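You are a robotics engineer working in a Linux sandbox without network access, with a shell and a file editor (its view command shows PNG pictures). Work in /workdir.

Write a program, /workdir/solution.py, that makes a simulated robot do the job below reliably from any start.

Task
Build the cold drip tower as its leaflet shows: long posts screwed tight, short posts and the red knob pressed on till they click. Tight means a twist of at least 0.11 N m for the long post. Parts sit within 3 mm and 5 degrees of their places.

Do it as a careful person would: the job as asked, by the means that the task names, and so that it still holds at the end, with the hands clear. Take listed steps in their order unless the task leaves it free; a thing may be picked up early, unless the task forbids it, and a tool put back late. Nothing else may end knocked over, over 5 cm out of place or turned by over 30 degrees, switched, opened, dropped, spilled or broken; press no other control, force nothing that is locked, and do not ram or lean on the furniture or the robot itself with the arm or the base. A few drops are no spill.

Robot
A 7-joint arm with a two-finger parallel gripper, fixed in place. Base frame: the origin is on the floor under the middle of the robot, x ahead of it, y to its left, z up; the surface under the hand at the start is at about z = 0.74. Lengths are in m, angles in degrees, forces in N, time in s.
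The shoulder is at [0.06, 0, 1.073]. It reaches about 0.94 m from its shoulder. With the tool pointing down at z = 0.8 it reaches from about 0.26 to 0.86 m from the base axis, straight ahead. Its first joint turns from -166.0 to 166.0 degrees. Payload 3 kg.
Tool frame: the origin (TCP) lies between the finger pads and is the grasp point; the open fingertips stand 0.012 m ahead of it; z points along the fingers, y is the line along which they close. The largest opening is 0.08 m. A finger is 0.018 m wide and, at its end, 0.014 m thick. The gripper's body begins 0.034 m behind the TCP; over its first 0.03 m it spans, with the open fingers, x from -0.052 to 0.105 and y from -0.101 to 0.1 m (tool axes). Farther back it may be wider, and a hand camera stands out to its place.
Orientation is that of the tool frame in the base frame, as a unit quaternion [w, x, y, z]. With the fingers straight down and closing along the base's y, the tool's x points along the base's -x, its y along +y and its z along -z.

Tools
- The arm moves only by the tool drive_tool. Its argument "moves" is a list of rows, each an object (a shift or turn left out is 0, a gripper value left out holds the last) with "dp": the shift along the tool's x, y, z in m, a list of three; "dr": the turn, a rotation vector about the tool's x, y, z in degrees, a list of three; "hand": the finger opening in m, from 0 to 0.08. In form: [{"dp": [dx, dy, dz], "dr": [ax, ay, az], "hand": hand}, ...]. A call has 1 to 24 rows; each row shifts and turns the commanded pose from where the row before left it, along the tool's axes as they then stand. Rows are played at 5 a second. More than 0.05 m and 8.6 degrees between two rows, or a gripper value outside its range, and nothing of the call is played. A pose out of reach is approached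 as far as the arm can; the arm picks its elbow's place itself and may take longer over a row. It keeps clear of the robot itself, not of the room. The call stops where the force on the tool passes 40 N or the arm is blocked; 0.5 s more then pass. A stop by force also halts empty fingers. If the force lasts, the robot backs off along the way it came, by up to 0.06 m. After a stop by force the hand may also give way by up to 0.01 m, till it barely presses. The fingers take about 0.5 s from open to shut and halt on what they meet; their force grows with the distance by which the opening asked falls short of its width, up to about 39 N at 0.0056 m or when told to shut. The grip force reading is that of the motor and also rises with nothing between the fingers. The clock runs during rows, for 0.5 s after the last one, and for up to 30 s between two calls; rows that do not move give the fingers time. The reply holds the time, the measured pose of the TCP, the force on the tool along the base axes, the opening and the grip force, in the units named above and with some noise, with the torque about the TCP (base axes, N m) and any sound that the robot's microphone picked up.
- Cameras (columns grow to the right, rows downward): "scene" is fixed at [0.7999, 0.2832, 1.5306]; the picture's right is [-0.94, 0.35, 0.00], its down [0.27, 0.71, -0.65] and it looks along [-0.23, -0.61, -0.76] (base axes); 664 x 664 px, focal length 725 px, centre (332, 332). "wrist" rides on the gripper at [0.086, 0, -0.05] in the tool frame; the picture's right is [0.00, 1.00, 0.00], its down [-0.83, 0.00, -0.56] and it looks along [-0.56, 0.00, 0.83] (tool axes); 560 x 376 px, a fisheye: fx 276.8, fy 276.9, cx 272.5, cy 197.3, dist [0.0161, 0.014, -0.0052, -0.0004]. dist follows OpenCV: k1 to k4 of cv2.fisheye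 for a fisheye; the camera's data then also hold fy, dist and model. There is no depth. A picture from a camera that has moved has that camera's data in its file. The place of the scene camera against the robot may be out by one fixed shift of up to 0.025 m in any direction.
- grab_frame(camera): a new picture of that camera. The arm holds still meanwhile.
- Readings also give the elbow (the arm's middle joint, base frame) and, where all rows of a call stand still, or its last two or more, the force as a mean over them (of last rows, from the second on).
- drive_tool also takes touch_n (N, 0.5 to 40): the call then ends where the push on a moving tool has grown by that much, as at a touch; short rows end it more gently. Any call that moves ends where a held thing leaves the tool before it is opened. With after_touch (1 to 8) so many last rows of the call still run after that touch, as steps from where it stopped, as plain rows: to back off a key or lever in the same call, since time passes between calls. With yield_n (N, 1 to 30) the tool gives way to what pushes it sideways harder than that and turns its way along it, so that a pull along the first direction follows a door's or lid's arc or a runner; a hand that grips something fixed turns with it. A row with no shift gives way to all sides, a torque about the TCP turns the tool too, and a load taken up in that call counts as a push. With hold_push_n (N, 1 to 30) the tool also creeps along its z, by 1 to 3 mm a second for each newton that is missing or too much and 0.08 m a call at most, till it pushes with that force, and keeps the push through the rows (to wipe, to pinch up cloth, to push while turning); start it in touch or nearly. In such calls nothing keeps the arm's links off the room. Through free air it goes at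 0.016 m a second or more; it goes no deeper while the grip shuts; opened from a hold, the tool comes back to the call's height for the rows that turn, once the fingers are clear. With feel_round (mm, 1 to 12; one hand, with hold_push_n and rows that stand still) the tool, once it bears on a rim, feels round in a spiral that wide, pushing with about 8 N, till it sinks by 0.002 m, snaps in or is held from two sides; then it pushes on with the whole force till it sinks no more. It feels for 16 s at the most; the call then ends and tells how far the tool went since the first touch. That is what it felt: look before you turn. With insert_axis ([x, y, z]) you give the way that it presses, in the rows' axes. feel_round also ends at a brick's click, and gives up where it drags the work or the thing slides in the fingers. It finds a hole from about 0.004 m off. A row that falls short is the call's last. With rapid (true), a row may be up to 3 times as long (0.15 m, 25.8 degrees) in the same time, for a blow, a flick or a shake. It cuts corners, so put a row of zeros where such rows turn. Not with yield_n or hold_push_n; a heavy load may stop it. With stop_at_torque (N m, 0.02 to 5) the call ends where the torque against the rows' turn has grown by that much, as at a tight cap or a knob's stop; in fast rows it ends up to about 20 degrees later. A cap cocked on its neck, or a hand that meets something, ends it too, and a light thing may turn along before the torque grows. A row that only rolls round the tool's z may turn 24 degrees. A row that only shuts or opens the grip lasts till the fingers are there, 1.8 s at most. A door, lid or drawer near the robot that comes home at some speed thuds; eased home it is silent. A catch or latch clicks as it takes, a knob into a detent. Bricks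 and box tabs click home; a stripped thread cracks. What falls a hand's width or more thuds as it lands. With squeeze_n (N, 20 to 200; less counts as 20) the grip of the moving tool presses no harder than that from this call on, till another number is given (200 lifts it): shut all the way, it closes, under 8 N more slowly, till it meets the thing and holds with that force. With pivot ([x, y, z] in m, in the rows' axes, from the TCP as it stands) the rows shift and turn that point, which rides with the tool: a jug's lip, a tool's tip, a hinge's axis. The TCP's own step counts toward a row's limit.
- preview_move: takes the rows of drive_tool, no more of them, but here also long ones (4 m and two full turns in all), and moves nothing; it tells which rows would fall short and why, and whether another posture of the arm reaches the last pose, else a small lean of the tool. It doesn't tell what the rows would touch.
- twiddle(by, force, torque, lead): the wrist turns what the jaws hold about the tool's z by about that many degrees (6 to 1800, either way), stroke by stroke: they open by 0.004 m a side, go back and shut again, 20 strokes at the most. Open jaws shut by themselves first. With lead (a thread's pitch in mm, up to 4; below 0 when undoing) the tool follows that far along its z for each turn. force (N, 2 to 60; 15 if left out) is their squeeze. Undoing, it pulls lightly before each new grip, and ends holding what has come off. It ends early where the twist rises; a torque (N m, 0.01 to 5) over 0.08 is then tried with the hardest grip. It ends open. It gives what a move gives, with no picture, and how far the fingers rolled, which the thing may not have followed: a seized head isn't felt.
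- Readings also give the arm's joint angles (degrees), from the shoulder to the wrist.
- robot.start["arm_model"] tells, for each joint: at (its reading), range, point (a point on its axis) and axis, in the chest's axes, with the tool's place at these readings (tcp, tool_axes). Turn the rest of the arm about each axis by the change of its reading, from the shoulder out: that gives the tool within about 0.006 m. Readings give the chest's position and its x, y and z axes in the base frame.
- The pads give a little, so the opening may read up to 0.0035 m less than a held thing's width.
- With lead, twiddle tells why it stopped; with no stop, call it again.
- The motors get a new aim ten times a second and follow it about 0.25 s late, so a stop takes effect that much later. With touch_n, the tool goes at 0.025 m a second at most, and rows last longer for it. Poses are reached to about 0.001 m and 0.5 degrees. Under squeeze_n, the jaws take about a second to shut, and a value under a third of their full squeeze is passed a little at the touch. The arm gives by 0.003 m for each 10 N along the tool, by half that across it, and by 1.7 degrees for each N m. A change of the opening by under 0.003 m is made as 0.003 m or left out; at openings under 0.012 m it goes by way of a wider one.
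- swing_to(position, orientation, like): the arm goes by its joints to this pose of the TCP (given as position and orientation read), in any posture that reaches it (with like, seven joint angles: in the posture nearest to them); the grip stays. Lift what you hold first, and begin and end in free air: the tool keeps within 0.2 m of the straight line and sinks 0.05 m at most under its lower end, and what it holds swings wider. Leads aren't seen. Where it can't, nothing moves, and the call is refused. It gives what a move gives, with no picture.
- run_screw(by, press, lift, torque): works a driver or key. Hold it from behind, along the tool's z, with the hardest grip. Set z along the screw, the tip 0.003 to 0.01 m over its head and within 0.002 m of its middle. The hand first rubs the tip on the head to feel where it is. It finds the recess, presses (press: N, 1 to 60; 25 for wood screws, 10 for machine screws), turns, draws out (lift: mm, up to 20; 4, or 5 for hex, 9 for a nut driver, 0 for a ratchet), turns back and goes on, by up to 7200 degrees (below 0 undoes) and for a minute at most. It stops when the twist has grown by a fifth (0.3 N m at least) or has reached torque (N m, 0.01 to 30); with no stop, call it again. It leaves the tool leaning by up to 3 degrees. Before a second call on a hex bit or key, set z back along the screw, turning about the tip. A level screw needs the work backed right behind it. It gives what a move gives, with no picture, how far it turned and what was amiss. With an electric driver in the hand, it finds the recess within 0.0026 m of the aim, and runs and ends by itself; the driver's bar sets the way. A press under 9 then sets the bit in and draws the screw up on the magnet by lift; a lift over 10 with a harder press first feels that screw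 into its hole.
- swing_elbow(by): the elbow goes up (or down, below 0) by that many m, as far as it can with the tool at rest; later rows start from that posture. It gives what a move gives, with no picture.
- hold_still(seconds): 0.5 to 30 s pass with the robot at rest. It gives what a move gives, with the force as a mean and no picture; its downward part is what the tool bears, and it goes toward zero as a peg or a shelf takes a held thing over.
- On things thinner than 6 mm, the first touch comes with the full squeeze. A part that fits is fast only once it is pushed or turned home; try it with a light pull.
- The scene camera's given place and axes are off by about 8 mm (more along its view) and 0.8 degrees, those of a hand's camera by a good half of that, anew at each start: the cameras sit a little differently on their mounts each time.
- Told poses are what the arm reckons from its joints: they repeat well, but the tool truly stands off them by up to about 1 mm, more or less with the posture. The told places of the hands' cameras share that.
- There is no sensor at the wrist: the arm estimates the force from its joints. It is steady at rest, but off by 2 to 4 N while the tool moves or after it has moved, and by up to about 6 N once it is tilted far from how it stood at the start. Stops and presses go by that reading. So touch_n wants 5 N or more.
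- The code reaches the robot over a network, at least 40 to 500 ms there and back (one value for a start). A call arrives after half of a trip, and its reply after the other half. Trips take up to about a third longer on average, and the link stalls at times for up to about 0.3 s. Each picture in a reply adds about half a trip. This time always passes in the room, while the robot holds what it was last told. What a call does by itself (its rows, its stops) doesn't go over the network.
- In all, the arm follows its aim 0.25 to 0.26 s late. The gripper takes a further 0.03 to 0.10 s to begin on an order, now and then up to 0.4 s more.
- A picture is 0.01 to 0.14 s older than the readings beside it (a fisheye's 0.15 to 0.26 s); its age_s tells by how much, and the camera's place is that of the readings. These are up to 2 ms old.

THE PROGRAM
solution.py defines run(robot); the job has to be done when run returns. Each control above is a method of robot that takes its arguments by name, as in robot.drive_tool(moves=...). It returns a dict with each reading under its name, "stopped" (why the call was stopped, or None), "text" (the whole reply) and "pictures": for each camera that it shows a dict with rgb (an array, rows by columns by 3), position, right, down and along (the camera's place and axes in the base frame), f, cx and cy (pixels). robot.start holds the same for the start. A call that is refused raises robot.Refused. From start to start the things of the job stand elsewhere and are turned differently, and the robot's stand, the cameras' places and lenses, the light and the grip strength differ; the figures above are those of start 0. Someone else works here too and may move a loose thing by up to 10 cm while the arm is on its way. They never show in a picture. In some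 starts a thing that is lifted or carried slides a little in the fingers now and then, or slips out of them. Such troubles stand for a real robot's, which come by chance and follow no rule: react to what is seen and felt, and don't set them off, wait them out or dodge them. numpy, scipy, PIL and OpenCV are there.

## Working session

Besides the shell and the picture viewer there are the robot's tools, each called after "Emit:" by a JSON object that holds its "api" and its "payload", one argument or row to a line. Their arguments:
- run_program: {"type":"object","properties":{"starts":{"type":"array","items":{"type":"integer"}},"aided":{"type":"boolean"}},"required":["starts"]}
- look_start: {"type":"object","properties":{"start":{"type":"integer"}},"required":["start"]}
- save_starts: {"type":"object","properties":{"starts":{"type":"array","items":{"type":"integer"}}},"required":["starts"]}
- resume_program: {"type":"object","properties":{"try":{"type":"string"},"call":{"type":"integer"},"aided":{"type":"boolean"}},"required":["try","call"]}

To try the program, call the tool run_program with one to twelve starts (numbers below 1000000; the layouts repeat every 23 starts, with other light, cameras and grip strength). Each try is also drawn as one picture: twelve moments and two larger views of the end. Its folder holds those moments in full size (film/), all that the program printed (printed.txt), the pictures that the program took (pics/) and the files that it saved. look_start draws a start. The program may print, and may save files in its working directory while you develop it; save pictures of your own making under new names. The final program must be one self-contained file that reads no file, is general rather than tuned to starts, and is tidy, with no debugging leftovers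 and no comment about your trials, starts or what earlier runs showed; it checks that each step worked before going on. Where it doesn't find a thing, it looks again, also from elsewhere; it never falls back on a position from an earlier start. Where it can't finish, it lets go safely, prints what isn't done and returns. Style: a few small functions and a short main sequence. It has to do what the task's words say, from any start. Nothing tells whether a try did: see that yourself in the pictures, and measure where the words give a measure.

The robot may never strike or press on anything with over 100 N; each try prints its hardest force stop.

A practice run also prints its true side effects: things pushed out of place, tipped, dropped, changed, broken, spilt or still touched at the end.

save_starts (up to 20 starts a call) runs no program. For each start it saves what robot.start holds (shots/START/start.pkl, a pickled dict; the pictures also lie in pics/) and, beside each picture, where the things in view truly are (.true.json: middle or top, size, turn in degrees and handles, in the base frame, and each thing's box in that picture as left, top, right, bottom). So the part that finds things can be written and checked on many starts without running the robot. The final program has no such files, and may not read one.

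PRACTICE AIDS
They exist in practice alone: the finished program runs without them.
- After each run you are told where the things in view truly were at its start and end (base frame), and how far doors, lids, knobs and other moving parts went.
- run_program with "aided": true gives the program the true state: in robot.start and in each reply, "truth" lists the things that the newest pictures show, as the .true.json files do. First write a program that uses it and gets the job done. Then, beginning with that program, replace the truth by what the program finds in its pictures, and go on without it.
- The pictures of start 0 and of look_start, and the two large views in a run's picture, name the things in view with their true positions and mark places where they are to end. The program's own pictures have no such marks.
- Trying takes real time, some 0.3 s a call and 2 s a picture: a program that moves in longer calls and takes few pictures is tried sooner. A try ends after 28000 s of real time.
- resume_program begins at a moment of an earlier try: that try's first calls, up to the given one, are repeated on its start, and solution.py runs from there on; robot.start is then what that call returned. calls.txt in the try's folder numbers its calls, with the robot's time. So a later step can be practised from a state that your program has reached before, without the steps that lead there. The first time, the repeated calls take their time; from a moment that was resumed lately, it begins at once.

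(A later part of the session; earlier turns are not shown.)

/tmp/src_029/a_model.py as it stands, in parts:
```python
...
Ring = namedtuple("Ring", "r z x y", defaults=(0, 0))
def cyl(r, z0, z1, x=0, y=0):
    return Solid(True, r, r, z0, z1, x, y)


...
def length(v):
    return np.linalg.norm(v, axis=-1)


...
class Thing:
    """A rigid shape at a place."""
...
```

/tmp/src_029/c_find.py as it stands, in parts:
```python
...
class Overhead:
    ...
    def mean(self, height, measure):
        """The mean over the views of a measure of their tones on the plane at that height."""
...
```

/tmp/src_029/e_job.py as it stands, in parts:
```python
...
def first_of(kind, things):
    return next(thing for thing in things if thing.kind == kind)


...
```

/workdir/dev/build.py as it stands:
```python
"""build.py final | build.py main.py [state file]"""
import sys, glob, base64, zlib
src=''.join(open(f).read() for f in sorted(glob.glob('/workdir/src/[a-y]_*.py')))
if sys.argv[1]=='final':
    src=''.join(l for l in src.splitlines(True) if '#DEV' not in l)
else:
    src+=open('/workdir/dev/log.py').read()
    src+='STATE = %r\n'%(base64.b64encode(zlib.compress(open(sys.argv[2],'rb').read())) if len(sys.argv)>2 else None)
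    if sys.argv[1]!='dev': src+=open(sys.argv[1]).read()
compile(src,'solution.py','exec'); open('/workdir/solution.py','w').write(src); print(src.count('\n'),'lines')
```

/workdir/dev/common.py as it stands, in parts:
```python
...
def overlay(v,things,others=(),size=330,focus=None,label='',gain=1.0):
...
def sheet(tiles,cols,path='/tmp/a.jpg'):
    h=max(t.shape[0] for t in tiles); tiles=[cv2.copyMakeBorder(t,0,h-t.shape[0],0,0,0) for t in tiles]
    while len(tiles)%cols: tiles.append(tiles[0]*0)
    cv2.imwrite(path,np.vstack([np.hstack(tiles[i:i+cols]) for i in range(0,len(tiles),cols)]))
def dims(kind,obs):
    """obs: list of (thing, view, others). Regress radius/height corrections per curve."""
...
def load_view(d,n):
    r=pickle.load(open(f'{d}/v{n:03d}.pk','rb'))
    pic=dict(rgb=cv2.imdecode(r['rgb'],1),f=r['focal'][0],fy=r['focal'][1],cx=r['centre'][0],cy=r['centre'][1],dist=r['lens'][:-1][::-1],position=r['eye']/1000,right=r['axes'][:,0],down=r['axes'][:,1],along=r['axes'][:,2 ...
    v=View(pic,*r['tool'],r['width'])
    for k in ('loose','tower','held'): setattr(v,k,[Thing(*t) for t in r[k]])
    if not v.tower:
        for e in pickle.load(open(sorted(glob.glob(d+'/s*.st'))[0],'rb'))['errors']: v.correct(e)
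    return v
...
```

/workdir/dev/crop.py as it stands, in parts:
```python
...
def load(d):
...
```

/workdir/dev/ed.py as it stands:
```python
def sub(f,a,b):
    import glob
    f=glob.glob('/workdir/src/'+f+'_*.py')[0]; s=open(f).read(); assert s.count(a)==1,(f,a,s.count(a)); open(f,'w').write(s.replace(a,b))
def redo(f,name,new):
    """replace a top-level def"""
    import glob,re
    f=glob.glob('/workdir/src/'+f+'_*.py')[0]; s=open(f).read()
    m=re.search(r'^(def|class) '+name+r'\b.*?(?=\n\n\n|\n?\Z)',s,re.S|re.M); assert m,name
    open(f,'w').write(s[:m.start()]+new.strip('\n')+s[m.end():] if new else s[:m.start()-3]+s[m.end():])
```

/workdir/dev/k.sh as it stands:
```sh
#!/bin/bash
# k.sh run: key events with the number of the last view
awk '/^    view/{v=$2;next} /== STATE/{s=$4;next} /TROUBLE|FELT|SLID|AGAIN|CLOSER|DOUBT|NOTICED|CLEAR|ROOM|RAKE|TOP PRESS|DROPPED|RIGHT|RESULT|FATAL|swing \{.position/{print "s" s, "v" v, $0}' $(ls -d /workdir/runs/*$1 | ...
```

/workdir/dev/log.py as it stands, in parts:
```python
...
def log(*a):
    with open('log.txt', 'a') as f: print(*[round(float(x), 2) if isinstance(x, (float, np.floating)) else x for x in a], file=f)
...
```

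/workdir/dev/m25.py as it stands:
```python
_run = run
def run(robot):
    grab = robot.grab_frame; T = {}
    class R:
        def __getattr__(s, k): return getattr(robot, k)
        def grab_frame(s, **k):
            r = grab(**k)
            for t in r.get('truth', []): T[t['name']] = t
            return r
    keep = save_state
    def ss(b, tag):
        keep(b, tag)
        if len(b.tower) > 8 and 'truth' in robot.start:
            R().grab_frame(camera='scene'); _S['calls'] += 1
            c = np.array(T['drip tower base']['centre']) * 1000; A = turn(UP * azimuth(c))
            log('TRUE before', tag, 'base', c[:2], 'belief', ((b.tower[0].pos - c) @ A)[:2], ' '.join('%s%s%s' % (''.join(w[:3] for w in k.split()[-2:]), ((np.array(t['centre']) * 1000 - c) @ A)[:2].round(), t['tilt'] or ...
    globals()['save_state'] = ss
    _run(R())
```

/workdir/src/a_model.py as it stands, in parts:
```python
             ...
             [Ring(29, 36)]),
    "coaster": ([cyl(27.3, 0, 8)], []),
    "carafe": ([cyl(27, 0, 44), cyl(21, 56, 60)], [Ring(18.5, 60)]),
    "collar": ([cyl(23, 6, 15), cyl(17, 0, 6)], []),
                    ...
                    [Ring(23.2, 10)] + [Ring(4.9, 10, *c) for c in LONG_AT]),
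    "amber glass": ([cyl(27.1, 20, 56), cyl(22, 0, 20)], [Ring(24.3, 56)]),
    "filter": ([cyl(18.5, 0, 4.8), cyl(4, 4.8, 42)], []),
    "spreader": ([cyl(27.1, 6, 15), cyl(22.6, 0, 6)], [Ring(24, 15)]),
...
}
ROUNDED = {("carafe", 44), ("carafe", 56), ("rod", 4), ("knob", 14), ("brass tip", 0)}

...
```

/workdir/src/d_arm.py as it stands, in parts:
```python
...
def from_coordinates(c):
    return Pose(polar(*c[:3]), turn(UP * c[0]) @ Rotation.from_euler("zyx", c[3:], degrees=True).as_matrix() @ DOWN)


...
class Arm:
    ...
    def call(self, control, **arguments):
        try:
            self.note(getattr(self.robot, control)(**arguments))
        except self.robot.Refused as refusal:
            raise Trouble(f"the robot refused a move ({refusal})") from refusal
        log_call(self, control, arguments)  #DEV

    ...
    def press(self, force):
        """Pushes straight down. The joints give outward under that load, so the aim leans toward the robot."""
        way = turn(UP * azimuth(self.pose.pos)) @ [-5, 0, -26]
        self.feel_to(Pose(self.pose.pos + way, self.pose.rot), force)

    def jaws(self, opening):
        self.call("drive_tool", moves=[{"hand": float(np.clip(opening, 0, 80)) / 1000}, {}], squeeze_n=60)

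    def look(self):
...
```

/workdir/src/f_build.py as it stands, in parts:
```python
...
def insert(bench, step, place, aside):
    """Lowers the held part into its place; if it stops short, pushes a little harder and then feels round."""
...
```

```bash
cd /workdir/dev; grep -B9 -A5 "passed its limit" ../runs/030_start234/log.txt | cut -c1-170; cat > bias2.py <<'E'
from common import *
import re
from collections import defaultdict
S=defaultdict(list)
for d in sys.argv[1:]:
    for blk in open(d+'/log.txt').read().split('\ntake ')[1:]:
        kind=re.match(r'([a-z ]+) \[',blk)[1]
        v=lambda k:[np.array(x.split(),float) for x in re.findall(k+r'[^\[\n]*\[([^\]]*)\]',blk)]
        if '  placed' not in blk or 'TROUBLE' in blk: continue
        p=from_coordinates(v('^')[0]); q=from_coordinates(v('\nbring')[0]); seen=v('\n  seen')[0]@p.rot
        g=v('\n  (?:grip|SLID)')[0]@q.rot; c=v('\n  carrier')
        if length(seen)<4: S[kind].append(np.r_[seen[0],seen[0]+v('\n  shut')[0][0],g,v('\n  tower')[0]@q.rot[:2,:2],(v('\n  down')[-1]@q.rot),(v('\n  placed')[0]@q.rot)])
print('seen x, seen+shut x | grip xyz | tower xy | down xyz | placed xyz  (tool axes)')
for k,x in S.items(): print(f'{k:12s}',len(x),np.mean(x,0).round(1),np.std(x,0).round(1)[:2])
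E
python bias2.py ../runs/029* ../runs/023* ../runs/030*
```

```text
== STATE call 257 short post real 684
TRUE before short post base [713. 151.] belief [-0.8 -0.9] corcoa[-0. -1.] glacar[-0. -1.] carcol[-0. -1.] larshe[-0. -1.] grogla[-0. -1.] fildis[-1. -1.] sprdis[-0. -1.]
take short post [ -5.5 376.6 798.   45.    0.    0. ] 41.43
    #261 t726 drive {'moves': 2} [434.8 -36.2 858.3] F [-0.9, 1.1, -1.2] w 37.6  
    view 72
  seen 0.77 [-0.6  0.1 -0. ]
    #264 t730 drive {'moves': 10, 'touch_n': 7} [434.3 -36.1 798.3] F [-1.4, -0.2, 0.0] w 37.6  
    view 73
  at [ 0.1 -0.2  0.3] 0.77 [-0.6 -0.1  0. ]
    #266 t731 drive {'moves': 2} [434.4 -35.9 798.8] F [-1.4, 0.9, 3.6] w 14.9  stopped in row 1: the force on the tool passed its limit at 56 N (the readings are from af
    view 74
  shut 0.65 [-0.4 -0.1 -0. ]
bring [ 15.6 703.  935.7  37.3  -0.1  -0.1] 10.77
    view 75
  SLID 0.43 0.61 0.5 [  0.4  -0.3 -10.7]
seen x, seen+shut x | grip xyz | tower xy | down xyz | placed xyz  (tool axes)
coaster      16 [  0.   -1.   -0.1  -0.    0.2  -0.2   0.1  -0.5  -0.4 -10.3  -0.6  -0.2   0.5] [0.6 0.5]
carafe       16 [-0.3 -1.1  0.1 -0.2  1.1 -0.  -0.  -0.2 -0.2  0.2  0.3  0.  -0.2] [0.4 0.6]
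collar       15 [-0.3 -0.4  0.1  0.  -0.2  0.1  0.1 -0.4 -0.2 -0.2 -0.  -0.1  0. ] [0.3 0.3]
long post    62 [ 0.2 -0.2  0.1 -0.  -0.1 -0.2  0.2  0.  -0.  -3.3  0.   0.1 -0. ] [0.3 0.4]
large shelf  15 [-0.2 -0.3 -0.   0.1 -0.2 -0.  -0.5 -0.2  0.1 -0.5  0.1 -0.  -0.1] [0.3 0.5]
amber glass  15 [-0.2 -0.5  0.1  0.1 -0.2  0.  -0.1 -0.3 -0.1 -0.6 -0.4 -0.2  0.3] [0.5 0.6]
filter       15 [-0.5 -1.2  0.1  0.   0.2  0.   0.1 -0.3 -0.   0.1  0.7 -0.2  0.1] [0.5 0.7]
spreader     15 [-0.1 -0.4  0.3  0.1 -0.3 -0.1  0.1 -0.3 -0.1 -0.5 -0.2  0.  -0.1] [0.3 0.4]
short post   60 [-0.2 -0.4  0.  -0.1  0.2  0.   0.1 -0.2 -0.  -1.3 -0.   0.1  0.1] [0.3 0.4]
small shelf  15 [-0.  -0.3 -0.1  0.  -0.1 -0.1 -0.1 -0.1 -0.2 -0.4  0.  -0.  -0.1] [0.3 0.7]
blue glass   15 [ 0.  -0.1  0.4  0.1 -0.6  0.   0.  -0.1 -0.1 -0.9 -0.3 -0.3 -0.2] [0.5 0.4]
rod          15 [ 1.   1.7 -0.   0.  -1.   0.2  0.1  0.3  0.1 -0.8  0.1  0.2  0. ] [0.6 0.5]
lid          15 [ 0.1 -0.2 -0.1 -0.  -0.  -0.  -0.  -0.1  0.1 -0.2  0.6  0.3 -0. ] [0.3 0.4]
knob         15 [-0.4 -0.7 -0.   0.1  0.   0.1  0.  -1.  -0.2 -2.3 -1.5 -0.1 -0.1] [0.4 0.4]
```

```bash
cd /workdir/dev; grep -h -o ".\{0,100\}passed its limit at [0-9]* N" ../runs/0[12]*/log.txt ../runs/03*/log.txt | grep -v TROUBLE | cut -c1-150; grep -c "" /dev/null; grep "passed its limit" ../runs/0[123]*/log.txt | grep -v TROUBLE | cut -c9-75; cat > dims2.py <<'E'
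from common import *
import re
from collections import defaultdict
O=defaultdict(list); tiles={}
for d in sys.argv[1:]:
    sv=None
    for blk in open(d+'/log.txt').read().split('\ntake ')[1:]:
        kind=re.match(r'([a-z ]+) \[',blk)[1]
        if kind not in ('filter','carafe','amber glass','coaster','rod') or 'TROUBLE' in blk or '  shut' not in blk: continue
        n=[int(x) for x in re.findall(r'view (\d+)',blk)[:2]]; vs=[load_view(d,i) for i in n]
        sv=sv or [load_view(d,i) for i in range(9)]
        t0=first_of(kind,[Thing(*t) for t in pickle.load(open(sorted(glob.glob(d+'/s*.st'))[0],'rb'))['loose']]); t=first_of(kind,vs[1].loose)
        if length(t.pos-t0.pos)>3: continue
        for v in vs: O[kind].append((t0,v,[o for o in v.loose if o.kind!=kind]))
        tiles.setdefault(kind,[]).append(overlay(vs[1],[t0],size=300,focus=t0))
for k,o in O.items(): dims(k,o)
sheet([t[i] for i in (0,3) for t in tiles.values()],5)
E
python dims2.py ../runs/029* ../runs/023* ../runs/030*
```

```text
ves': 2} [ 346.6 -475.1  799.6] F [-0.1, -1.0, 1.0] w 15.4  stopped in row 1: the force on the tool passed its limit at 40 N
moves': 24} [656.  346.1 838.1] F [0.6, -0.1, 0.4] w 57.3  stopped in row 17: the force on the tool passed its limit at 49 N
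'moves': 24} [639.2 382.  826.7] F [0.0, -0.6, 2.6] w 57.3  stopped in row 6: the force on the tool passed its limit at 51 N
'moves': 2} [715.1 167.3 921.2] F [-0.7, -1.0, 3.2] w 15.9  stopped in row 2: the force on the tool passed its limit at 44 N
moves': 24} [612.4 356.4 827.9] F [0.2, -1.2, 1.3] w 58.3  stopped in row 21: the force on the tool passed its limit at 40 N
moves': 24} [732.5 194.1 924.7] F [1.0, -1.9, 2.4] w 70.3  stopped in row 13: the force on the tool passed its limit at 71 N
oves': 24} [639.8 231.7 964.3] F [-1.1, -2.7, 2.0] w 79.9  stopped in row 15: the force on the tool passed its limit at 41 N
moves': 19} [636.  259.8 968. ] F [-1.6, -1.9, 3.1] w 79.9  stopped in row 6: the force on the tool passed its limit at 46 N
'moves': 16} [632.6 184.  949.4] F [0.6, -1.5, 1.8] w 24.8  stopped in row 6: the force on the tool passed its limit at 45 N
l_round': 3} [652.5 212.8 789.4] F [0.3, -2.9, 1.3] w 52.8  stopped in row 5: the force on the tool passed its limit at 40 N
l_round': 3} [651.  213.8 789.1] F [0.2, -1.9, 0.9] w 52.8  stopped in row 5: the force on the tool passed its limit at 40 N
'moves': 2} [404.6  71.3 782.4] F [-1.5, -0.9, 0.8] w 53.4  stopped in row 2: the force on the tool passed its limit at 40 N
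moves': 24} [895.   98.9 834. ] F [0.4, -1.1, 0.7] w 27.3  stopped in row 24: the force on the tool passed its limit at 75 N
moves': 23} [894.1  95.6 835.1] F [1.8, -0.4, 1.9] w 58.0  stopped in row 21: the force on the tool passed its limit at 70 N
moves': 14} [894.   97.  834.2] F [-2.4, 0.3, 3.7] w 66.0  stopped in row 12: the force on the tool passed its limit at 74 N
moves': 14} [893.6  95.6 834.7] F [-2.6, 0.9, 2.0] w 42.1  stopped in row 12: the force on the tool passed its limit at 61 N
oves': 24} [892.8  93.8 835. ] F [-0.5, 0.0, -0.2] w 66.3  stopped in row 22: the force on the tool passed its limit at 70 N
'moves': 2} [895.1  98.4 827.7] F [-1.3, -0.5, 2.3] w 74.4  stopped in row 2: the force on the tool passed its limit at 70 N
oves': 24} [894.3  95.7 837.7] F [-1.3, -1.3, 0.0] w 19.0  stopped in row 24: the force on the tool passed its limit at 40 N
oves': 14} [893.5  97.1 828. ] F [0.6, -0.5, -1.5] w 29.9  stopped in row 13: the force on the tool passed its limit at 82 N
oves': 14} [893.5  95.3 830.3] F [-0.1, -1.7, 0.0] w 38.0  stopped in row 12: the force on the tool passed its limit at 81 N
moves': 15} [893.7  95.7 830.8] F [0.6, 1.0, -2.2] w 46.0  stopped in row 14: the force on the tool passed its limit at 43 N
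oves': 15} [893.   96.1 827.7] F [1.0, -0.2, -1.6] w 54.1  stopped in row 14: the force on the tool passed its limit at 40 N
oves': 23} [874.8 128.  869.1] F [-0.1, 2.3, -1.3] w 80.0  stopped in row 21: the force on the tool passed its limit at 41 N
oves': 14} [875.1 129.9 847.9] F [-1.4, 1.4, -0.2] w 80.0  stopped in row 13: the force on the tool passed its limit at 62 N
moves': 15} [875.3 128.7 837.6] F [-2.7, 0.2, 0.0] w 80.0  stopped in row 14: the force on the tool passed its limit at 40 N
moves': 18} [712.2 218.9 911.2] F [-2.7, 0.8, 4.2] w 79.7  stopped in row 16: the force on the tool passed its limit at 53 N
es': 24} [ 471.4 -102.7  823.8] F [5.3, 0.4, -1.3] w 56.6  stopped in row 24: the force on the tool passed its limit at 92 N
es': 24} [ 417.5 -228.3  793.5] F [-1.1, 0.5, 5.2] w 56.9  stopped in row 17: the force on the tool passed its limit at 49 N
{'moves': 2} [434.4 -35.9 798.8] F [-1.4, 0.9, 3.6] w 14.9  stopped in row 1: the force on the tool passed its limit at 56 N
0
014_start0/log.txt:    #301 t843 drive {'moves': 2} [ 346.6 -475.1 
017_start12/log.txt:    #537 t1380 drive {'moves': 24} [656.  346.1
017_start12/log.txt:    #539 t1384 drive {'moves': 24} [639.2 382. 
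017_start3/log.txt:    #364 t1079 drive {'moves': 2} [715.1 167.3 9
017_start5/log.txt:    #492 t1318 drive {'moves': 24} [612.4 356.4 
017_start5/log.txt:    #513 t1366 drive {'moves': 24} [732.5 194.1 
017_start5/log.txt:    #562 t1475 drive {'moves': 24} [639.8 231.7 
017_start5/log.txt:    #565 t1480 drive {'moves': 19} [636.  259.8 
017_start7/log.txt:    #361 t994 drive {'moves': 16} [632.6 184.  9
018_start5/log.txt:    #93 t226 drive {'moves': 5, 'hold_push_n': 8
018_start5/log.txt:    #125 t308 drive {'moves': 5, 'hold_push_n': 
020_start1/log.txt:    #51 t119 drive {'moves': 2} [404.6  71.3 782
020_start102/log.txt:    #46 t107 drive {'moves': 24} [895.   98.9 
020_start102/log.txt:    #105 t197 drive {'moves': 23} [894.1  95.6
020_start102/log.txt:    #108 t204 drive {'moves': 14} [894.   97. 
020_start102/log.txt:    #192 t608 drive {'moves': 14} [893.6  95.6
020_start102/log.txt:    #293 t776 drive {'moves': 24} [892.8  93.8
020_start102/log.txt:    #297 t784 drive {'moves': 2} [895.1  98.4 
020_start102/log.txt:    #444 t1024 drive {'moves': 24} [894.3  95.
020_start102/log.txt:    #447 t1030 drive {'moves': 14} [893.5  97.
020_start102/log.txt:    #450 t1036 drive {'moves': 14} [893.5  95.
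020_start102/log.txt:    #453 t1042 drive {'moves': 15} [893.7  95.
020_start102/log.txt:    #456 t1048 drive {'moves': 15} [893.   96.
020_start12/log.txt:    #361 t1081 drive {'moves': 23} [874.8 128. 
020_start12/log.txt:    #364 t1087 drive {'moves': 14} [875.1 129.9
020_start12/log.txt:    #367 t1094 drive {'moves': 15} [875.3 128.7
020_start12/log.txt:    #414 t1216 drive {'moves': 18} [712.2 218.9
027_start17/log.txt:    #117 t289 drive {'moves': 24} [ 471.4 -102.
027_start19/log.txt:    #295 t606 drive {'moves': 24} [ 417.5 -228.
030_start234/log.txt:    #266 t731 drive {'moves': 2} [434.4 -35.9 
   coaster      circ r27.3 z0      n= 3519 dr=-0.01 dz= 0.80 dpos= 0.00 support=0.42
   coaster      circ r27.3 z8      n= 8010 dr=-0.02 dz= 0.14 dpos= 0.00 support=0.45
   coaster      side r27.3         n=  785 dr=-0.00 dz=-0.00 dpos= 0.00 support=0.44
   amber glass  ring r24.3 z56     n= 6357 dr=-0.15 dz=-0.23 dpos= 0.00 support=0.30
   amber glass  circ r27.1 z20     n= 3108 dr=-0.15 dz=-0.05 dpos= 0.00 support=0.32
   amber glass  circ r27.1 z56     n= 6949 dr=-0.10 dz= 0.32 dpos= 0.00 support=0.51
   amber glass  side r27.1         n= 3042 dr=-0.07 dz= 0.00 dpos= 0.00 support=0.44
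   amber glass  circ r22 z0        n= 2225 dr= 0.53 dz= 2.15 dpos= 0.00 support=0.51
   amber glass  side r22           n=   82 dr= 0.47 dz= 0.00 dpos= 0.00 support=0.49
   filter       circ r18.5 z0      n= 2123 dr=-0.78 dz= 0.13 dpos= 0.00 support=0.42
   filter       circ r18.5 z4.8    n= 4079 dr=-0.09 dz= 0.70 dpos= 0.00 support=0.54
   filter       side r18.5         n=  374 dr=-0.48 dz=-0.00 dpos= 0.00 support=0.53
   filter       circ r4 z4.8       n=  544 dr=-0.22 dz= 0.69 dpos= 0.00 support=0.46
   filter       circ r4 z42        n=  926 dr=-0.20 dz= 0.44 dpos= 0.00 support=0.34
   filter       side r4            n= 2884 dr=-0.09 dz=-0.00 dpos= 0.00 support=0.44
   rod          circ r3.4 z4       n=  796 dr=-0.39 dz= 0.42 dpos= 0.00 support=0.39
   rod          circ r3.4 z71      n= 2045 dr= 0.55 dz=-0.00 dpos= 0.00 support=0.42
   rod          side r3.4          n= 2045 dr=-0.12 dz=-0.00 dpos= 0.00 support=0.51
   carafe       ring r18.5 z60     n= 3941 dr=-0.45 dz=-0.34 dpos= 0.00 support=0.29
   carafe       circ r27 z0        n= 3013 dr= 0.07 dz= 2.26 dpos= 0.00 support=0.50
   carafe       circ r27 z44       n= 1803 dr= 0.14 dz= 0.00 dpos= 0.00 support=0.37
   carafe       side r27           n= 6234 dr= 0.07 dz= 0.65 dpos= 0.00 support=0.30
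   carafe       circ r21 z56       n=  176 dr=-0.01 dz= 0.00 dpos= 0.00 support=0.30
   carafe       circ r21 z60       n=  176 dr=-0.19 dz=-0.00 dpos= 0.00 support=0.29
```

View /tmp/a.jpg

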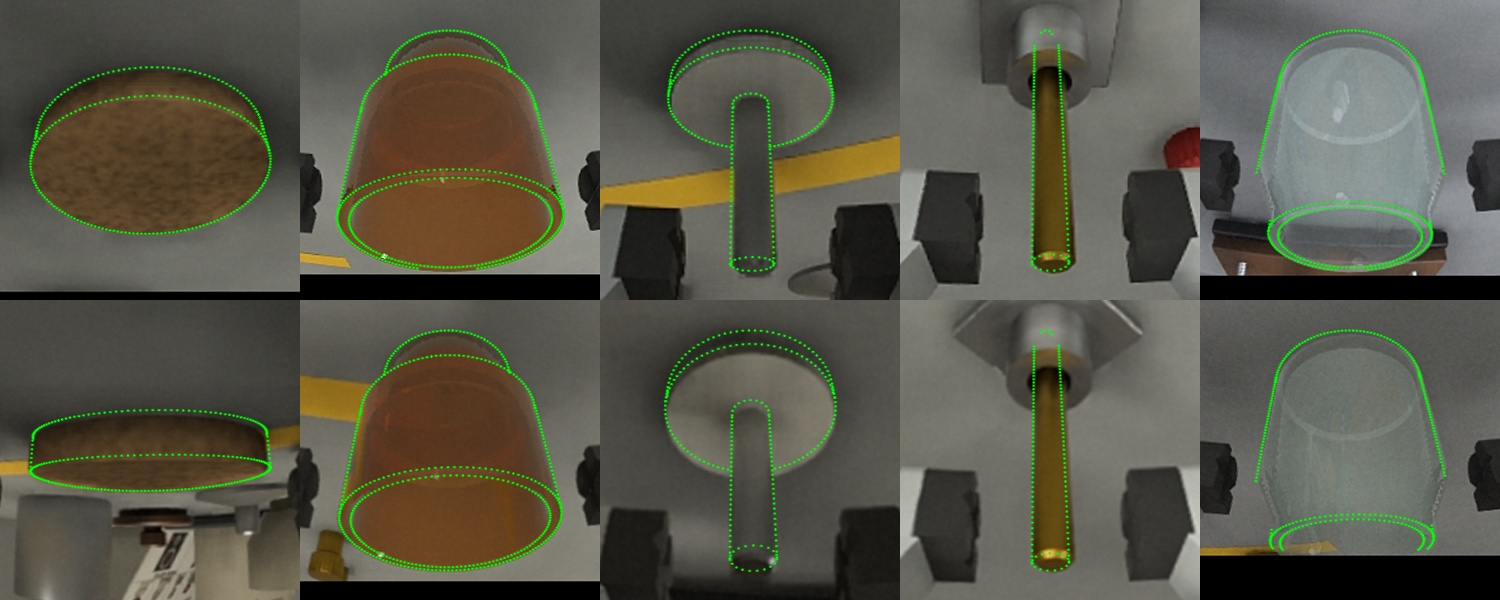

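```bash
cd /workdir && python - <<'E'
import sys; sys.path.insert(0,'dev')
from ed import *
sub('a','"coaster": ([cyl(27.3, 0, 8)], []),','"coaster": ([cyl(27.3, 0, 8.1)], [Ring(27.3, 0.8)]),')
sub('a','[Ring(18.5, 60)]','[Ring(18.2, 59.8), Ring(27, 2.2)]')
sub('a','([cyl(27.1, 20, 56), cyl(22, 0, 20)], [Ring(24.3, 56)])','([cyl(27, 20, 56.4), cyl(22, 0, 20)], [Ring(24.2, 56), Ring(22, 1.5)])')
sub('a','([cyl(18.5, 0, 4.8), cyl(4, 4.8, 42)], [])','([cyl(18.3, 0, 5.7), cyl(3.9, 5.7, 42.4)], [Ring(18.3, 1)])')
sub('a','''ROUNDED = {("carafe", 44), ("carafe", 56), ("rod", 4), ("knob", 14), ("brass tip", 0)}''','''# The heights at which a solid ends without a sharp edge.
ROUNDED = {("coaster", 0), ("carafe", 0), ("carafe", 44), ("carafe", 56), ("amber glass", 0), ("filter", 0),
           ("rod", 4), ("knob", 14), ("brass tip", 0)}''')
sub('d','[-5, 0, -26]','[-4, 0, -26]')
sub('d','''        self.call("drive_tool", moves=[{"hand": float(np.clip(opening, 0, 80)) / 1000}, {}], squeeze_n=60)
''','''        for _ in range(2):
            self.call("drive_tool", moves=[{"hand": float(np.clip(opening, 0, 80)) / 1000}, {}], squeeze_n=60)
            if not self.reply["stopped"]:
                return
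''')
E
cat > dev/true.sh <<'E'
#!/bin/bash
for r in /workdir/runs/$1*; do echo -n "${r##*_} "; grep "TRUE before end" $r/log.txt | sed -E 's/.*belief \[[^]]*\]//; s/\.//g; s/\[ +/[/g; s/ +/ /g; s/-0([] ])/0\1/g'; done
E
chmod +x dev/true.sh; sed -i "s/if len(b.tower) > 8 and 'truth'/if tag == 'end' and 'truth'/" dev/m25.py; python dev/build.py dev/m25.py
```

```text
1848 lines
```

Emit:
{"api": "run_program", "payload": {
  "starts": [248,300,301,302,303,304],
  "aided": true
}}

```text
start 248: the program ran to its end; ended at 1377 s after 487 calls; force stops 0; side effects: none; picture: runs/031_start248/film.png
truly, at the start (base frame, m): drip tower base middle [0.669, -0.064, 0.758], turned -166.0 degrees; cork coaster middle [0.422, -0.037, 0.744], turned 122.0 degrees; glass carafe middle [0.421, 0.181, 0.77], turned 136.0 degrees; carafe collar middle [0.53, 0.092, 0.748], turned -91.0 degrees; large shelf middle [0.646, -0.258, 0.75], turned -60.0 degrees; amber grounds glass middle [0.568, 0.199, 0.768], turned -71.0 degrees; filter disc middle [0.615, 0.31, 0.761], turned 80.0 degrees; spreader dish middle [0.536, 0.348, 0.747], turned 54.0 degrees; small shelf middle [0.72, 0.311, 0.745], turned 170.0 degrees; blue water glass middle [0.758, 0.124, 0.768], turned 124.0 degrees; valve rod middle [0.659, -0.385, 0.781], turned -103.0 degrees; water glass lid middle [0.629, -0.523, 0.747], turned -2.0 degrees; long post middle [0.792, -0.235, 0.799], turned 97.0 degrees; long post middle [0.826, -0.298, 0.799], turned 66.0 degrees; long post middle [0.83, -0.358, 0.799], turned 103.0 degrees; long post middle [0.889, -0.328, 0.799], turned 98.0 degrees
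truly, at the end (base frame, m): drip tower base middle [0.669, -0.064, 0.758], turned -165.0 degrees; cork coaster middle [0.67, -0.064, 0.766], turned 152.0 degrees; glass carafe middle [0.669, -0.064, 0.8], turned 106.0 degrees; large shelf middle [0.669, -0.064, 0.878], turned -76.0 degrees; amber grounds glass middle [0.669, -0.064, 0.885], turned -101.0 degrees; spreader dish middle [0.669, -0.064, 0.915], turned 9.0 degrees; small shelf middle [0.67, -0.064, 0.946], turned 104.0 degrees; blue water glass middle [0.67, -0.064, 0.963], turned 108.0 degrees; water glass lid middle [0.669, -0.065, 0.992], turned 27.0 degrees; long post middle [0.705, -0.002, 0.822], turned 150.0 degrees; long post middle [0.607, -0.027, 0.822], turned 131.0 degrees; long post middle [0.632, -0.126, 0.822], turned -122.0 degrees; long post middle [0.731, -0.1, 0.822], turned -41.0 degrees; short post middle [0.693, -0.024, 0.916], turned 139.0 degrees; short post middle [0.629, -0.04, 0.916], turned 43.0 degrees; short post middle [0.709, -0.088, 0.916], turned 72.0 degrees
A mishap: the collar did not come between the fingers.
The tower is built.

start 300: the program ran to its end; ended at 1118 s after 506 calls; force stops 0; side effects: none; picture: runs/031_start300/film.png
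truly, at the start (base frame, m): drip tower base middle [0.612, 0.177, 0.758], turned 82.0 degrees; cork coaster middle [0.574, 0.514, 0.744], turned -96.0 degrees; glass carafe middle [0.404, 0.071, 0.77], turned 121.0 degrees; carafe collar middle [0.637, 0.35, 0.748], turned 136.0 degrees; large shelf middle [0.667, -0.052, 0.75], turned -87.0 degrees; amber grounds glass middle [0.475, 0.171, 0.768], turned 178.0 degrees; filter disc middle [0.561, 0.362, 0.761], turned -109.0 degrees; spreader dish middle [0.754, 0.436, 0.747], turned -25.0 degrees; small shelf middle [0.734, 0.331, 0.745], turned -90.0 degrees; blue water glass middle [0.772, 0.535, 0.768], turned 87.0 degrees; valve rod middle [0.654, -0.163, 0.781], turned -90.0 degrees; water glass lid middle [0.855, -0.083, 0.747], turned 110.0 degrees; long post middle [0.774, 0.115, 0.799], turned 107.0 degrees; long post middle [0.785, 0.061, 0.799], turned 110.0 degrees; long post middle [0.769, -0.015, 0.799], turned 91.0 degrees; long post middle [0.87, -0.151, 0.799], turned 93.0 degrees
truly, at the end (base frame, m): drip tower base middle [0.611, 0.176, 0.758], turned 82.0 degrees; cork coaster middle [0.611, 0.177, 0.766], turned -119.0 degrees; glass carafe middle [0.612, 0.177, 0.8], turned 98.0 degrees; large shelf middle [0.611, 0.176, 0.878], turned -98.0 degrees; amber grounds glass middle [0.612, 0.176, 0.885], turned -115.0 degrees; spreader dish middle [0.612, 0.175, 0.915], turned 13.0 degrees; small shelf middle [0.611, 0.175, 0.946], turned -8.0 degrees; blue water glass middle [0.611, 0.177, 0.963], turned -25.0 degrees; water glass lid middle [0.61, 0.177, 0.992], turned 135.0 degrees; long post middle [0.668, 0.22, 0.822], turned 43.0 degrees; long post middle [0.567, 0.234, 0.822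], turned 124.0 degrees; long post middle [0.554, 0.132, 0.822], turned 112.0 degrees; long post middle [0.655, 0.119, 0.822], turned 135.0 degrees; short post middle [0.639, 0.139, 0.916], turned 119.0 degrees; short post middle [0.649, 0.204, 0.916], turned 27.0 degrees; short post middle [0.583, 0.214, 0.916], turned -174.0 degrees
A mishap: a part has slipped from the fingers.
The tower is built.

start 301: the program ran to its end; ended at 1161 s after 622 calls; force stops 0; side effects: none; picture: runs/031_start301/film.png
truly, at the start (base frame, m): drip tower base middle [0.741, 0.22, 0.758], turned -155.0 degrees; cork coaster middle [0.571, 0.263, 0.744], turned 116.0 degrees; glass carafe middle [0.582, 0.577, 0.77], turned 124.0 degrees; carafe collar middle [0.582, 0.345, 0.748], turned -83.0 degrees; large shelf middle [0.68, 0.02, 0.75], turned -95.0 degrees; amber grounds glass middle [0.699, 0.614, 0.768], turned -17.0 degrees; filter disc middle [0.447, 0.371, 0.761], turned 0.0 degrees; spreader dish middle [0.74, 0.514, 0.747], turned -152.0 degrees; small shelf middle [0.798, 0.386, 0.745], turned -92.0 degrees; blue water glass middle [0.686, 0.402, 0.768], turned 146.0 degrees; valve rod middle [0.629, -0.103, 0.781], turned -70.0 degrees; water glass lid middle [0.61, -0.22, 0.747], turned -42.0 degrees; long post middle [0.811, 0.071, 0.799], turned 117.0 degrees; long post middle [0.778, -0.037, 0.799], turned 85.0 degrees; long post middle [0.857, -0.026, 0.799], turned 86.0 degrees; long post middle [0.784, 0.007, 0.799], turned 73.0 degrees
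truly, at the end (base frame, m): drip tower base middle [0.741, 0.22, 0.758], turned -155.0 degrees; cork coaster middle [0.74, 0.221, 0.766], turned 112.0 degrees; glass carafe middle [0.74, 0.222, 0.8], turned 89.0 degrees; carafe collar middle [0.74, 0.222, 0.831], turned -104.0 degrees; large shelf middle [0.68, 0.02, 0.75], turned -95.0 degrees; amber grounds glass middle [0.699, 0.614, 0.768], turned -17.0 degrees; filter disc middle [0.447, 0.371, 0.761], turned 0.0 degrees; spreader dish middle [0.74, 0.514, 0.747], turned -152.0 degrees; small shelf middle [0.425, 0.633, 0.745], turned 90.0 degrees; blue water glass middle [0.686, 0.402, 0.768], turned 146.0 degrees; valve rod middle [0.629, -0.103, 0.781], turned -70.0 degrees; water glass lid middle [0.61, -0.22, 0.747], turned -42.0 degrees; long post middle [0.765, 0.288, 0.822], turned 134.0 degrees; long post middle [0.755, -0.172, 0.751], turned -55.0 degrees; long post middle [0.673, 0.245, 0.822], turned 130.0 degrees; long post middle [0.717, 0.152, 0.822], turned 70.0 degrees
A mishap: a part has slipped from the fingers.
A mishap: a part has slipped from the fingers.
A mishap: the long post cannot be taken upright.
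A mishap: the long post cannot be taken upright.
A mishap: the long post cannot be taken upright.
A mishap: the long post cannot be taken upright.
A mishap: the long post cannot be taken upright.
Stopped, as the long post could not be put in.
Not done: long post, large shelf, amber glass, filter, spreader, short post, short post, short post, short post, small shelf, blue glass, rod, lid, knob.

start 302: the program ran to its end; ended at 1058 s after 421 calls; force stops 1, the hardest at 44 N; side effects: none; picture: runs/031_start302/film.png
truly, at the start (base frame, m): drip tower base middle [0.674, 0.191, 0.758], turned 14.0 degrees; cork coaster middle [0.622, 0.364, 0.744], turned -102.0 degrees; glass carafe middle [0.503, 0.151, 0.77], turned -118.0 degrees; carafe collar middle [0.417, 0.349, 0.748], turned 90.0 degrees; large shelf middle [0.652, -0.009, 0.75], turned 7.0 degrees; amber grounds glass middle [0.627, 0.499, 0.768], turned 21.0 degrees; filter disc middle [0.58, 0.583, 0.761], turned 136.0 degrees; spreader dish middle [0.522, 0.29, 0.747], turned -166.0 degrees; small shelf middle [0.734, 0.368, 0.745], turned -95.0 degrees; blue water glass middle [0.535, 0.383, 0.768], turned 24.0 degrees; valve rod middle [0.569, -0.123, 0.781], turned -100.0 degrees; water glass lid middle [0.751, -0.131, 0.747], turned -96.0 degrees; long post middle [0.799, 0.056, 0.799], turned 77.0 degrees; long post middle [0.799, 0.014, 0.799], turned 109.0 degrees; long post middle [0.864, 0.039, 0.799], turned 126.0 degrees; long post middle [0.782, -0.052, 0.799], turned 70.0 degrees
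truly, at the end (base frame, m): drip tower base middle [0.673, 0.189, 0.758], turned 13.0 degrees; cork coaster middle [0.674, 0.188, 0.766], turned -163.0 degrees; glass carafe middle [0.673, 0.188, 0.8], turned -75.0 degrees; large shelf middle [0.673, 0.188, 0.878], turned 103.0 degrees; amber grounds glass middle [0.674, 0.188, 0.885], turned 3.0 degrees; spreader dish middle [0.673, 0.189, 0.915], turned 147.0 degrees; small shelf middle [0.674, 0.188, 0.946], turned 13.0 degrees; blue water glass middle [0.675, 0.188, 0.963], turned 23.0 degrees; water glass lid middle [0.674, 0.188, 0.992], turned -67.0 degrees; long post middle [0.635, 0.127, 0.822], turned 97.0 degrees; long post middle [0.612, 0.227, 0.822], turned 101.0 degrees; long post middle [0.711, 0.25, 0.822], turned 105.0 degrees; short post middle [0.634, 0.213, 0.916], turned -177.0 degrees; short post middle [0.698, 0.227, 0.916], turned -169.0 degrees; short post middle [0.649, 0.148, 0.916], turned 137.0 degrees; valve knob middle [0.674, 0.188, 1.01], turned -68.0 degrees
The tower is built.

start 303: the program ran to its end; ended at 1140 s after 458 calls; force stops 0; side effects: none; picture: runs/031_start303/film.png
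truly, at the start (base frame, m): drip tower base middle [0.714, 0.15, 0.758], turned -167.0 degrees; cork coaster middle [0.421, 0.29, 0.744], turned 64.0 degrees; glass carafe middle [0.466, 0.182, 0.77], turned 39.0 degrees; carafe collar middle [0.442, 0.384, 0.748], turned -32.0 degrees; large shelf middle [0.637, -0.023, 0.75], turned -81.0 degrees; amber grounds glass middle [0.578, 0.253, 0.768], turned -79.0 degrees; filter disc middle [0.551, 0.164, 0.761], turned 152.0 degrees; spreader dish middle [0.701, 0.496, 0.747], turned 63.0 degrees; small shelf middle [0.677, 0.347, 0.745], turned 102.0 degrees; blue water glass middle [0.569, 0.462, 0.768], turned -8.0 degrees; valve rod middle [0.676, -0.155, 0.781], turned -112.0 degrees; water glass lid middle [0.672, -0.262, 0.747], turned 143.0 degrees; long post middle [0.795, 0.036, 0.799], turned 113.0 degrees; long post middle [0.827, -0.017, 0.799], turned 86.0 degrees; long post middle [0.83, -0.092, 0.799], turned 79.0 degrees; long post middle [0.758, -0.206, 0.799], turned 56.0 degrees
truly, at the end (base frame, m): drip tower base middle [0.715, 0.151, 0.758], turned -168.0 degrees; cork coaster middle [0.714, 0.151, 0.766], turned 31.0 degrees; glass carafe middle [0.714, 0.151, 0.8], turned 22.0 degrees; large shelf middle [0.714, 0.151, 0.878], turned -168.0 degrees; amber grounds glass middle [0.714, 0.15, 0.885], turned -125.0 degrees; spreader dish middle [0.714, 0.15, 0.915], turned 60.0 degrees; small shelf middle [0.714, 0.15, 0.946], turned 102.0 degrees; blue water glass middle [0.714, 0.15, 0.963], turned -11.0 degrees; water glass lid middle [0.713, 0.149, 0.992], turned -175.0 degrees; long post middle [0.675, 0.09, 0.822], turned 99.0 degrees; long post middle [0.775, 0.111, 0.822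], turned 106.0 degrees; long post middle [0.654, 0.19, 0.822], turned 113.0 degrees; short post middle [0.688, 0.112, 0.916], turned 71.0 degrees; short post middle [0.675, 0.176, 0.916], turned 36.0 degrees; short post middle [0.753, 0.125, 0.916], turned 6.0 degrees; valve knob middle [0.714, 0.149, 1.01], turned -121.0 degrees
A mishap: a part has slipped from the fingers.
The tower is built.

start 304: the program ran to its end; ended at 1362 s after 511 calls; force stops 0; side effects: none; picture: runs/031_start304/film.png
truly, at the start (base frame, m): drip tower base middle [0.65, 0.213, 0.758], turned -79.0 degrees; cork coaster middle [0.661, 0.615, 0.744], turned 160.0 degrees; glass carafe middle [0.682, 0.489, 0.77], turned -125.0 degrees; carafe collar middle [0.493, 0.412, 0.748], turned -5.0 degrees; large shelf middle [0.715, 0.023, 0.75], turned -85.0 degrees; amber grounds glass middle [0.527, 0.611, 0.768], turned 101.0 degrees; filter disc middle [0.794, 0.236, 0.761], turned -39.0 degrees; spreader dish middle [0.45, 0.322, 0.747], turned -42.0 degrees; small shelf middle [0.789, 0.425, 0.745], turned -167.0 degrees; blue water glass middle [0.594, 0.366, 0.768], turned -5.0 degrees; valve rod middle [0.737, -0.141, 0.781], turned -102.0 degrees; water glass lid middle [0.491, 0.154, 0.747], turned 102.0 degrees; long post middle [0.864, 0.065, 0.799], turned 84.0 degrees; long post middle [0.82, 0.122, 0.799], turned 58.0 degrees; long post middle [0.875, -0.03, 0.799], turned 86.0 degrees; long post middle [0.842, -0.076, 0.799], turned 83.0 degrees
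truly, at the end (base frame, m): drip tower base middle [0.65, 0.213, 0.758], turned -79.0 degrees; cork coaster middle [0.65, 0.213, 0.766], turned -3.0 degrees; glass carafe middle [0.65, 0.213, 0.8], turned -145.0 degrees; large shelf middle [0.649, 0.213, 0.878], turned -79.0 degrees; amber grounds glass middle [0.649, 0.212, 0.885], turned 81.0 degrees; spreader dish middle [0.65, 0.212, 0.915], turned -61.0 degrees; small shelf middle [0.65, 0.213, 0.946], turned -169.0 degrees; blue water glass middle [0.651, 0.213, 0.963], turned 111.0 degrees; water glass lid middle [0.65, 0.212, 0.992], turned 113.0 degrees; long post middle [0.609, 0.154, 0.822], turned 101.0 degrees; long post middle [0.59, 0.254, 0.822], turned 54.0 degrees; long post middle [0.69, 0.273, 0.822], turned 113.0 degrees; short post middle [0.623, 0.174, 0.916], turned 47.0 degrees; short post middle [0.675, 0.252, 0.916], turned 95.0 degrees; short post middle [0.611, 0.239, 0.916], turned 175.0 degrees; valve knob middle [0.651, 0.212, 1.01], turned -52.0 degrees
The tower is built.
```

```bash
cd /workdir; dev/true.sh 031; for r in runs/031*; do echo == $r; dev/k.sh ${r##*/} 150 | grep -v "swing\|SLID\|CLEAR"; done; cd dev; python bias2.py ../runs/031* | grep "coaster\|carafe\|amber\|filter\|seen"
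```

```text
start248  corcoa[1 0] glacar[0 0] carcol[0 -1] larshe[0 0] grogla[0 0] fildis[0 -1] sprdis[0 0] smashe[1 0] watgla[1 0] valrod[0 0] glalid[0 -1] valkno[0 0]
start300  corcoa[0 1] glacar[1 1] carcol[1 1] larshe[0 0] grogla[1 0] fildis[0 0] sprdis[1 -1] smashe[0 -1] watgla[0 1] valrod[-1 1] glalid[-1 1]
start301  corcoa[-1 1] glacar[0 2] carcol[0 2]
start302  corcoa[1 -1] glacar[0 -1] carcol[0 -1] larshe[0 -1] grogla[1 -1] fildis[1 -1] sprdis[0 0] smashe[1 -1] watgla[2 -2] valrod[1 -1] glalid[1 -1]
start303  corcoa[-1 0] glacar[-1 0] carcol[-1 0] larshe[-1 0] grogla[-1 -1] fildis[-2 -1] sprdis[-1 -1] smashe[-1 -1] watgla[-1 -1] valrod[-1 -2] glalid[-2 -1] valkno[-1 -2]
start304  corcoa[0 0] glacar[0 0] carcol[0 -1] larshe[-1 0] grogla[-1 -1] fildis[-2 -2] sprdis[0 -1] smashe[0 0] watgla[1 0] valrod[1 -1] glalid[0 -1]
== runs/031_start248
s63 v23 TROUBLE the collar did not come between the fingers
s71 v24 NOTICED collar 0.59 [-49.8 25.2 0. ]
== runs/031_start300
s240 v79 TROUBLE a part has slipped from the fingers
s240 v82 AGAIN spreader [(0, 0.57, ([510, 415, 747]), 0)]
== runs/031_start301
s83 v30 FELT
s83 v31 DOUBT
s167 v52 TROUBLE a part has slipped from the fingers
s167 v55 AGAIN long post [(0, 0.66, ([774, 63, 751]), 90)]
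s167 v58 CLOSER 0.64 [774.1 63.7 751.3] 90
s196 v71 TROUBLE a part has slipped from the fingers
s196 v74 AGAIN long post [(0, 0.7, ([ 754, -164, 751]), 90)]
s196 v77 CLOSER 0.72 [ 753.4 -164.3 751.3] 90
s256 v85 AGAIN long post [(0, 0.75, ([ 763, -184, 751]), 90)]
s256 v88 CLOSER 0.71 [ 762.6 -184.3 751.3] 90
s256 v103 TROUBLE the long post cannot be taken upright
s339 v123 TROUBLE the long post cannot be taken upright
s409 v143 TROUBLE the long post cannot be taken upright
s479 v163 TROUBLE the long post cannot be taken upright
s549 v183 TROUBLE the long post cannot be taken upright
== runs/031_start302
s171 v55 FELT
s303 v90 FELT
== runs/031_start303
s137 v45 TROUBLE a part has slipped from the fingers
s137 v48 AGAIN long post [(0, 0.66, ([816, -15, 799]), 0)]
s211 v67 FELT
== runs/031_start304
s28 v16 ROOM for coaster
seen x, seen+shut x | grip xyz | tower xy | down xyz | placed xyz  (tool axes)
coaster      6 [  0.1  -0.3   0.1   0.1  -0.    0.    0.4  -0.2  -0.5 -10.5  -0.6   0.1   0.4] [0.2 0.2]
carafe       6 [ 0.   0.1  0.1 -0.  -0.4 -0.1  0.  -0.2 -0.1 -0.8 -0.2  0.4 -0. ] [0.3 0.5]
amber glass  5 [ 0.  -0.   0.2  0.   0.  -0.  -0.  -0.2 -0.  -0.3 -0.3 -0.2 -0.1] [0.3 0.3]
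filter       5 [-0.1 -0.7  0.1  0.1 -0.  -0.   0.1 -0.3 -0.2 -0.1  0.5 -0.3  0. ] [0.6 0.6]
```

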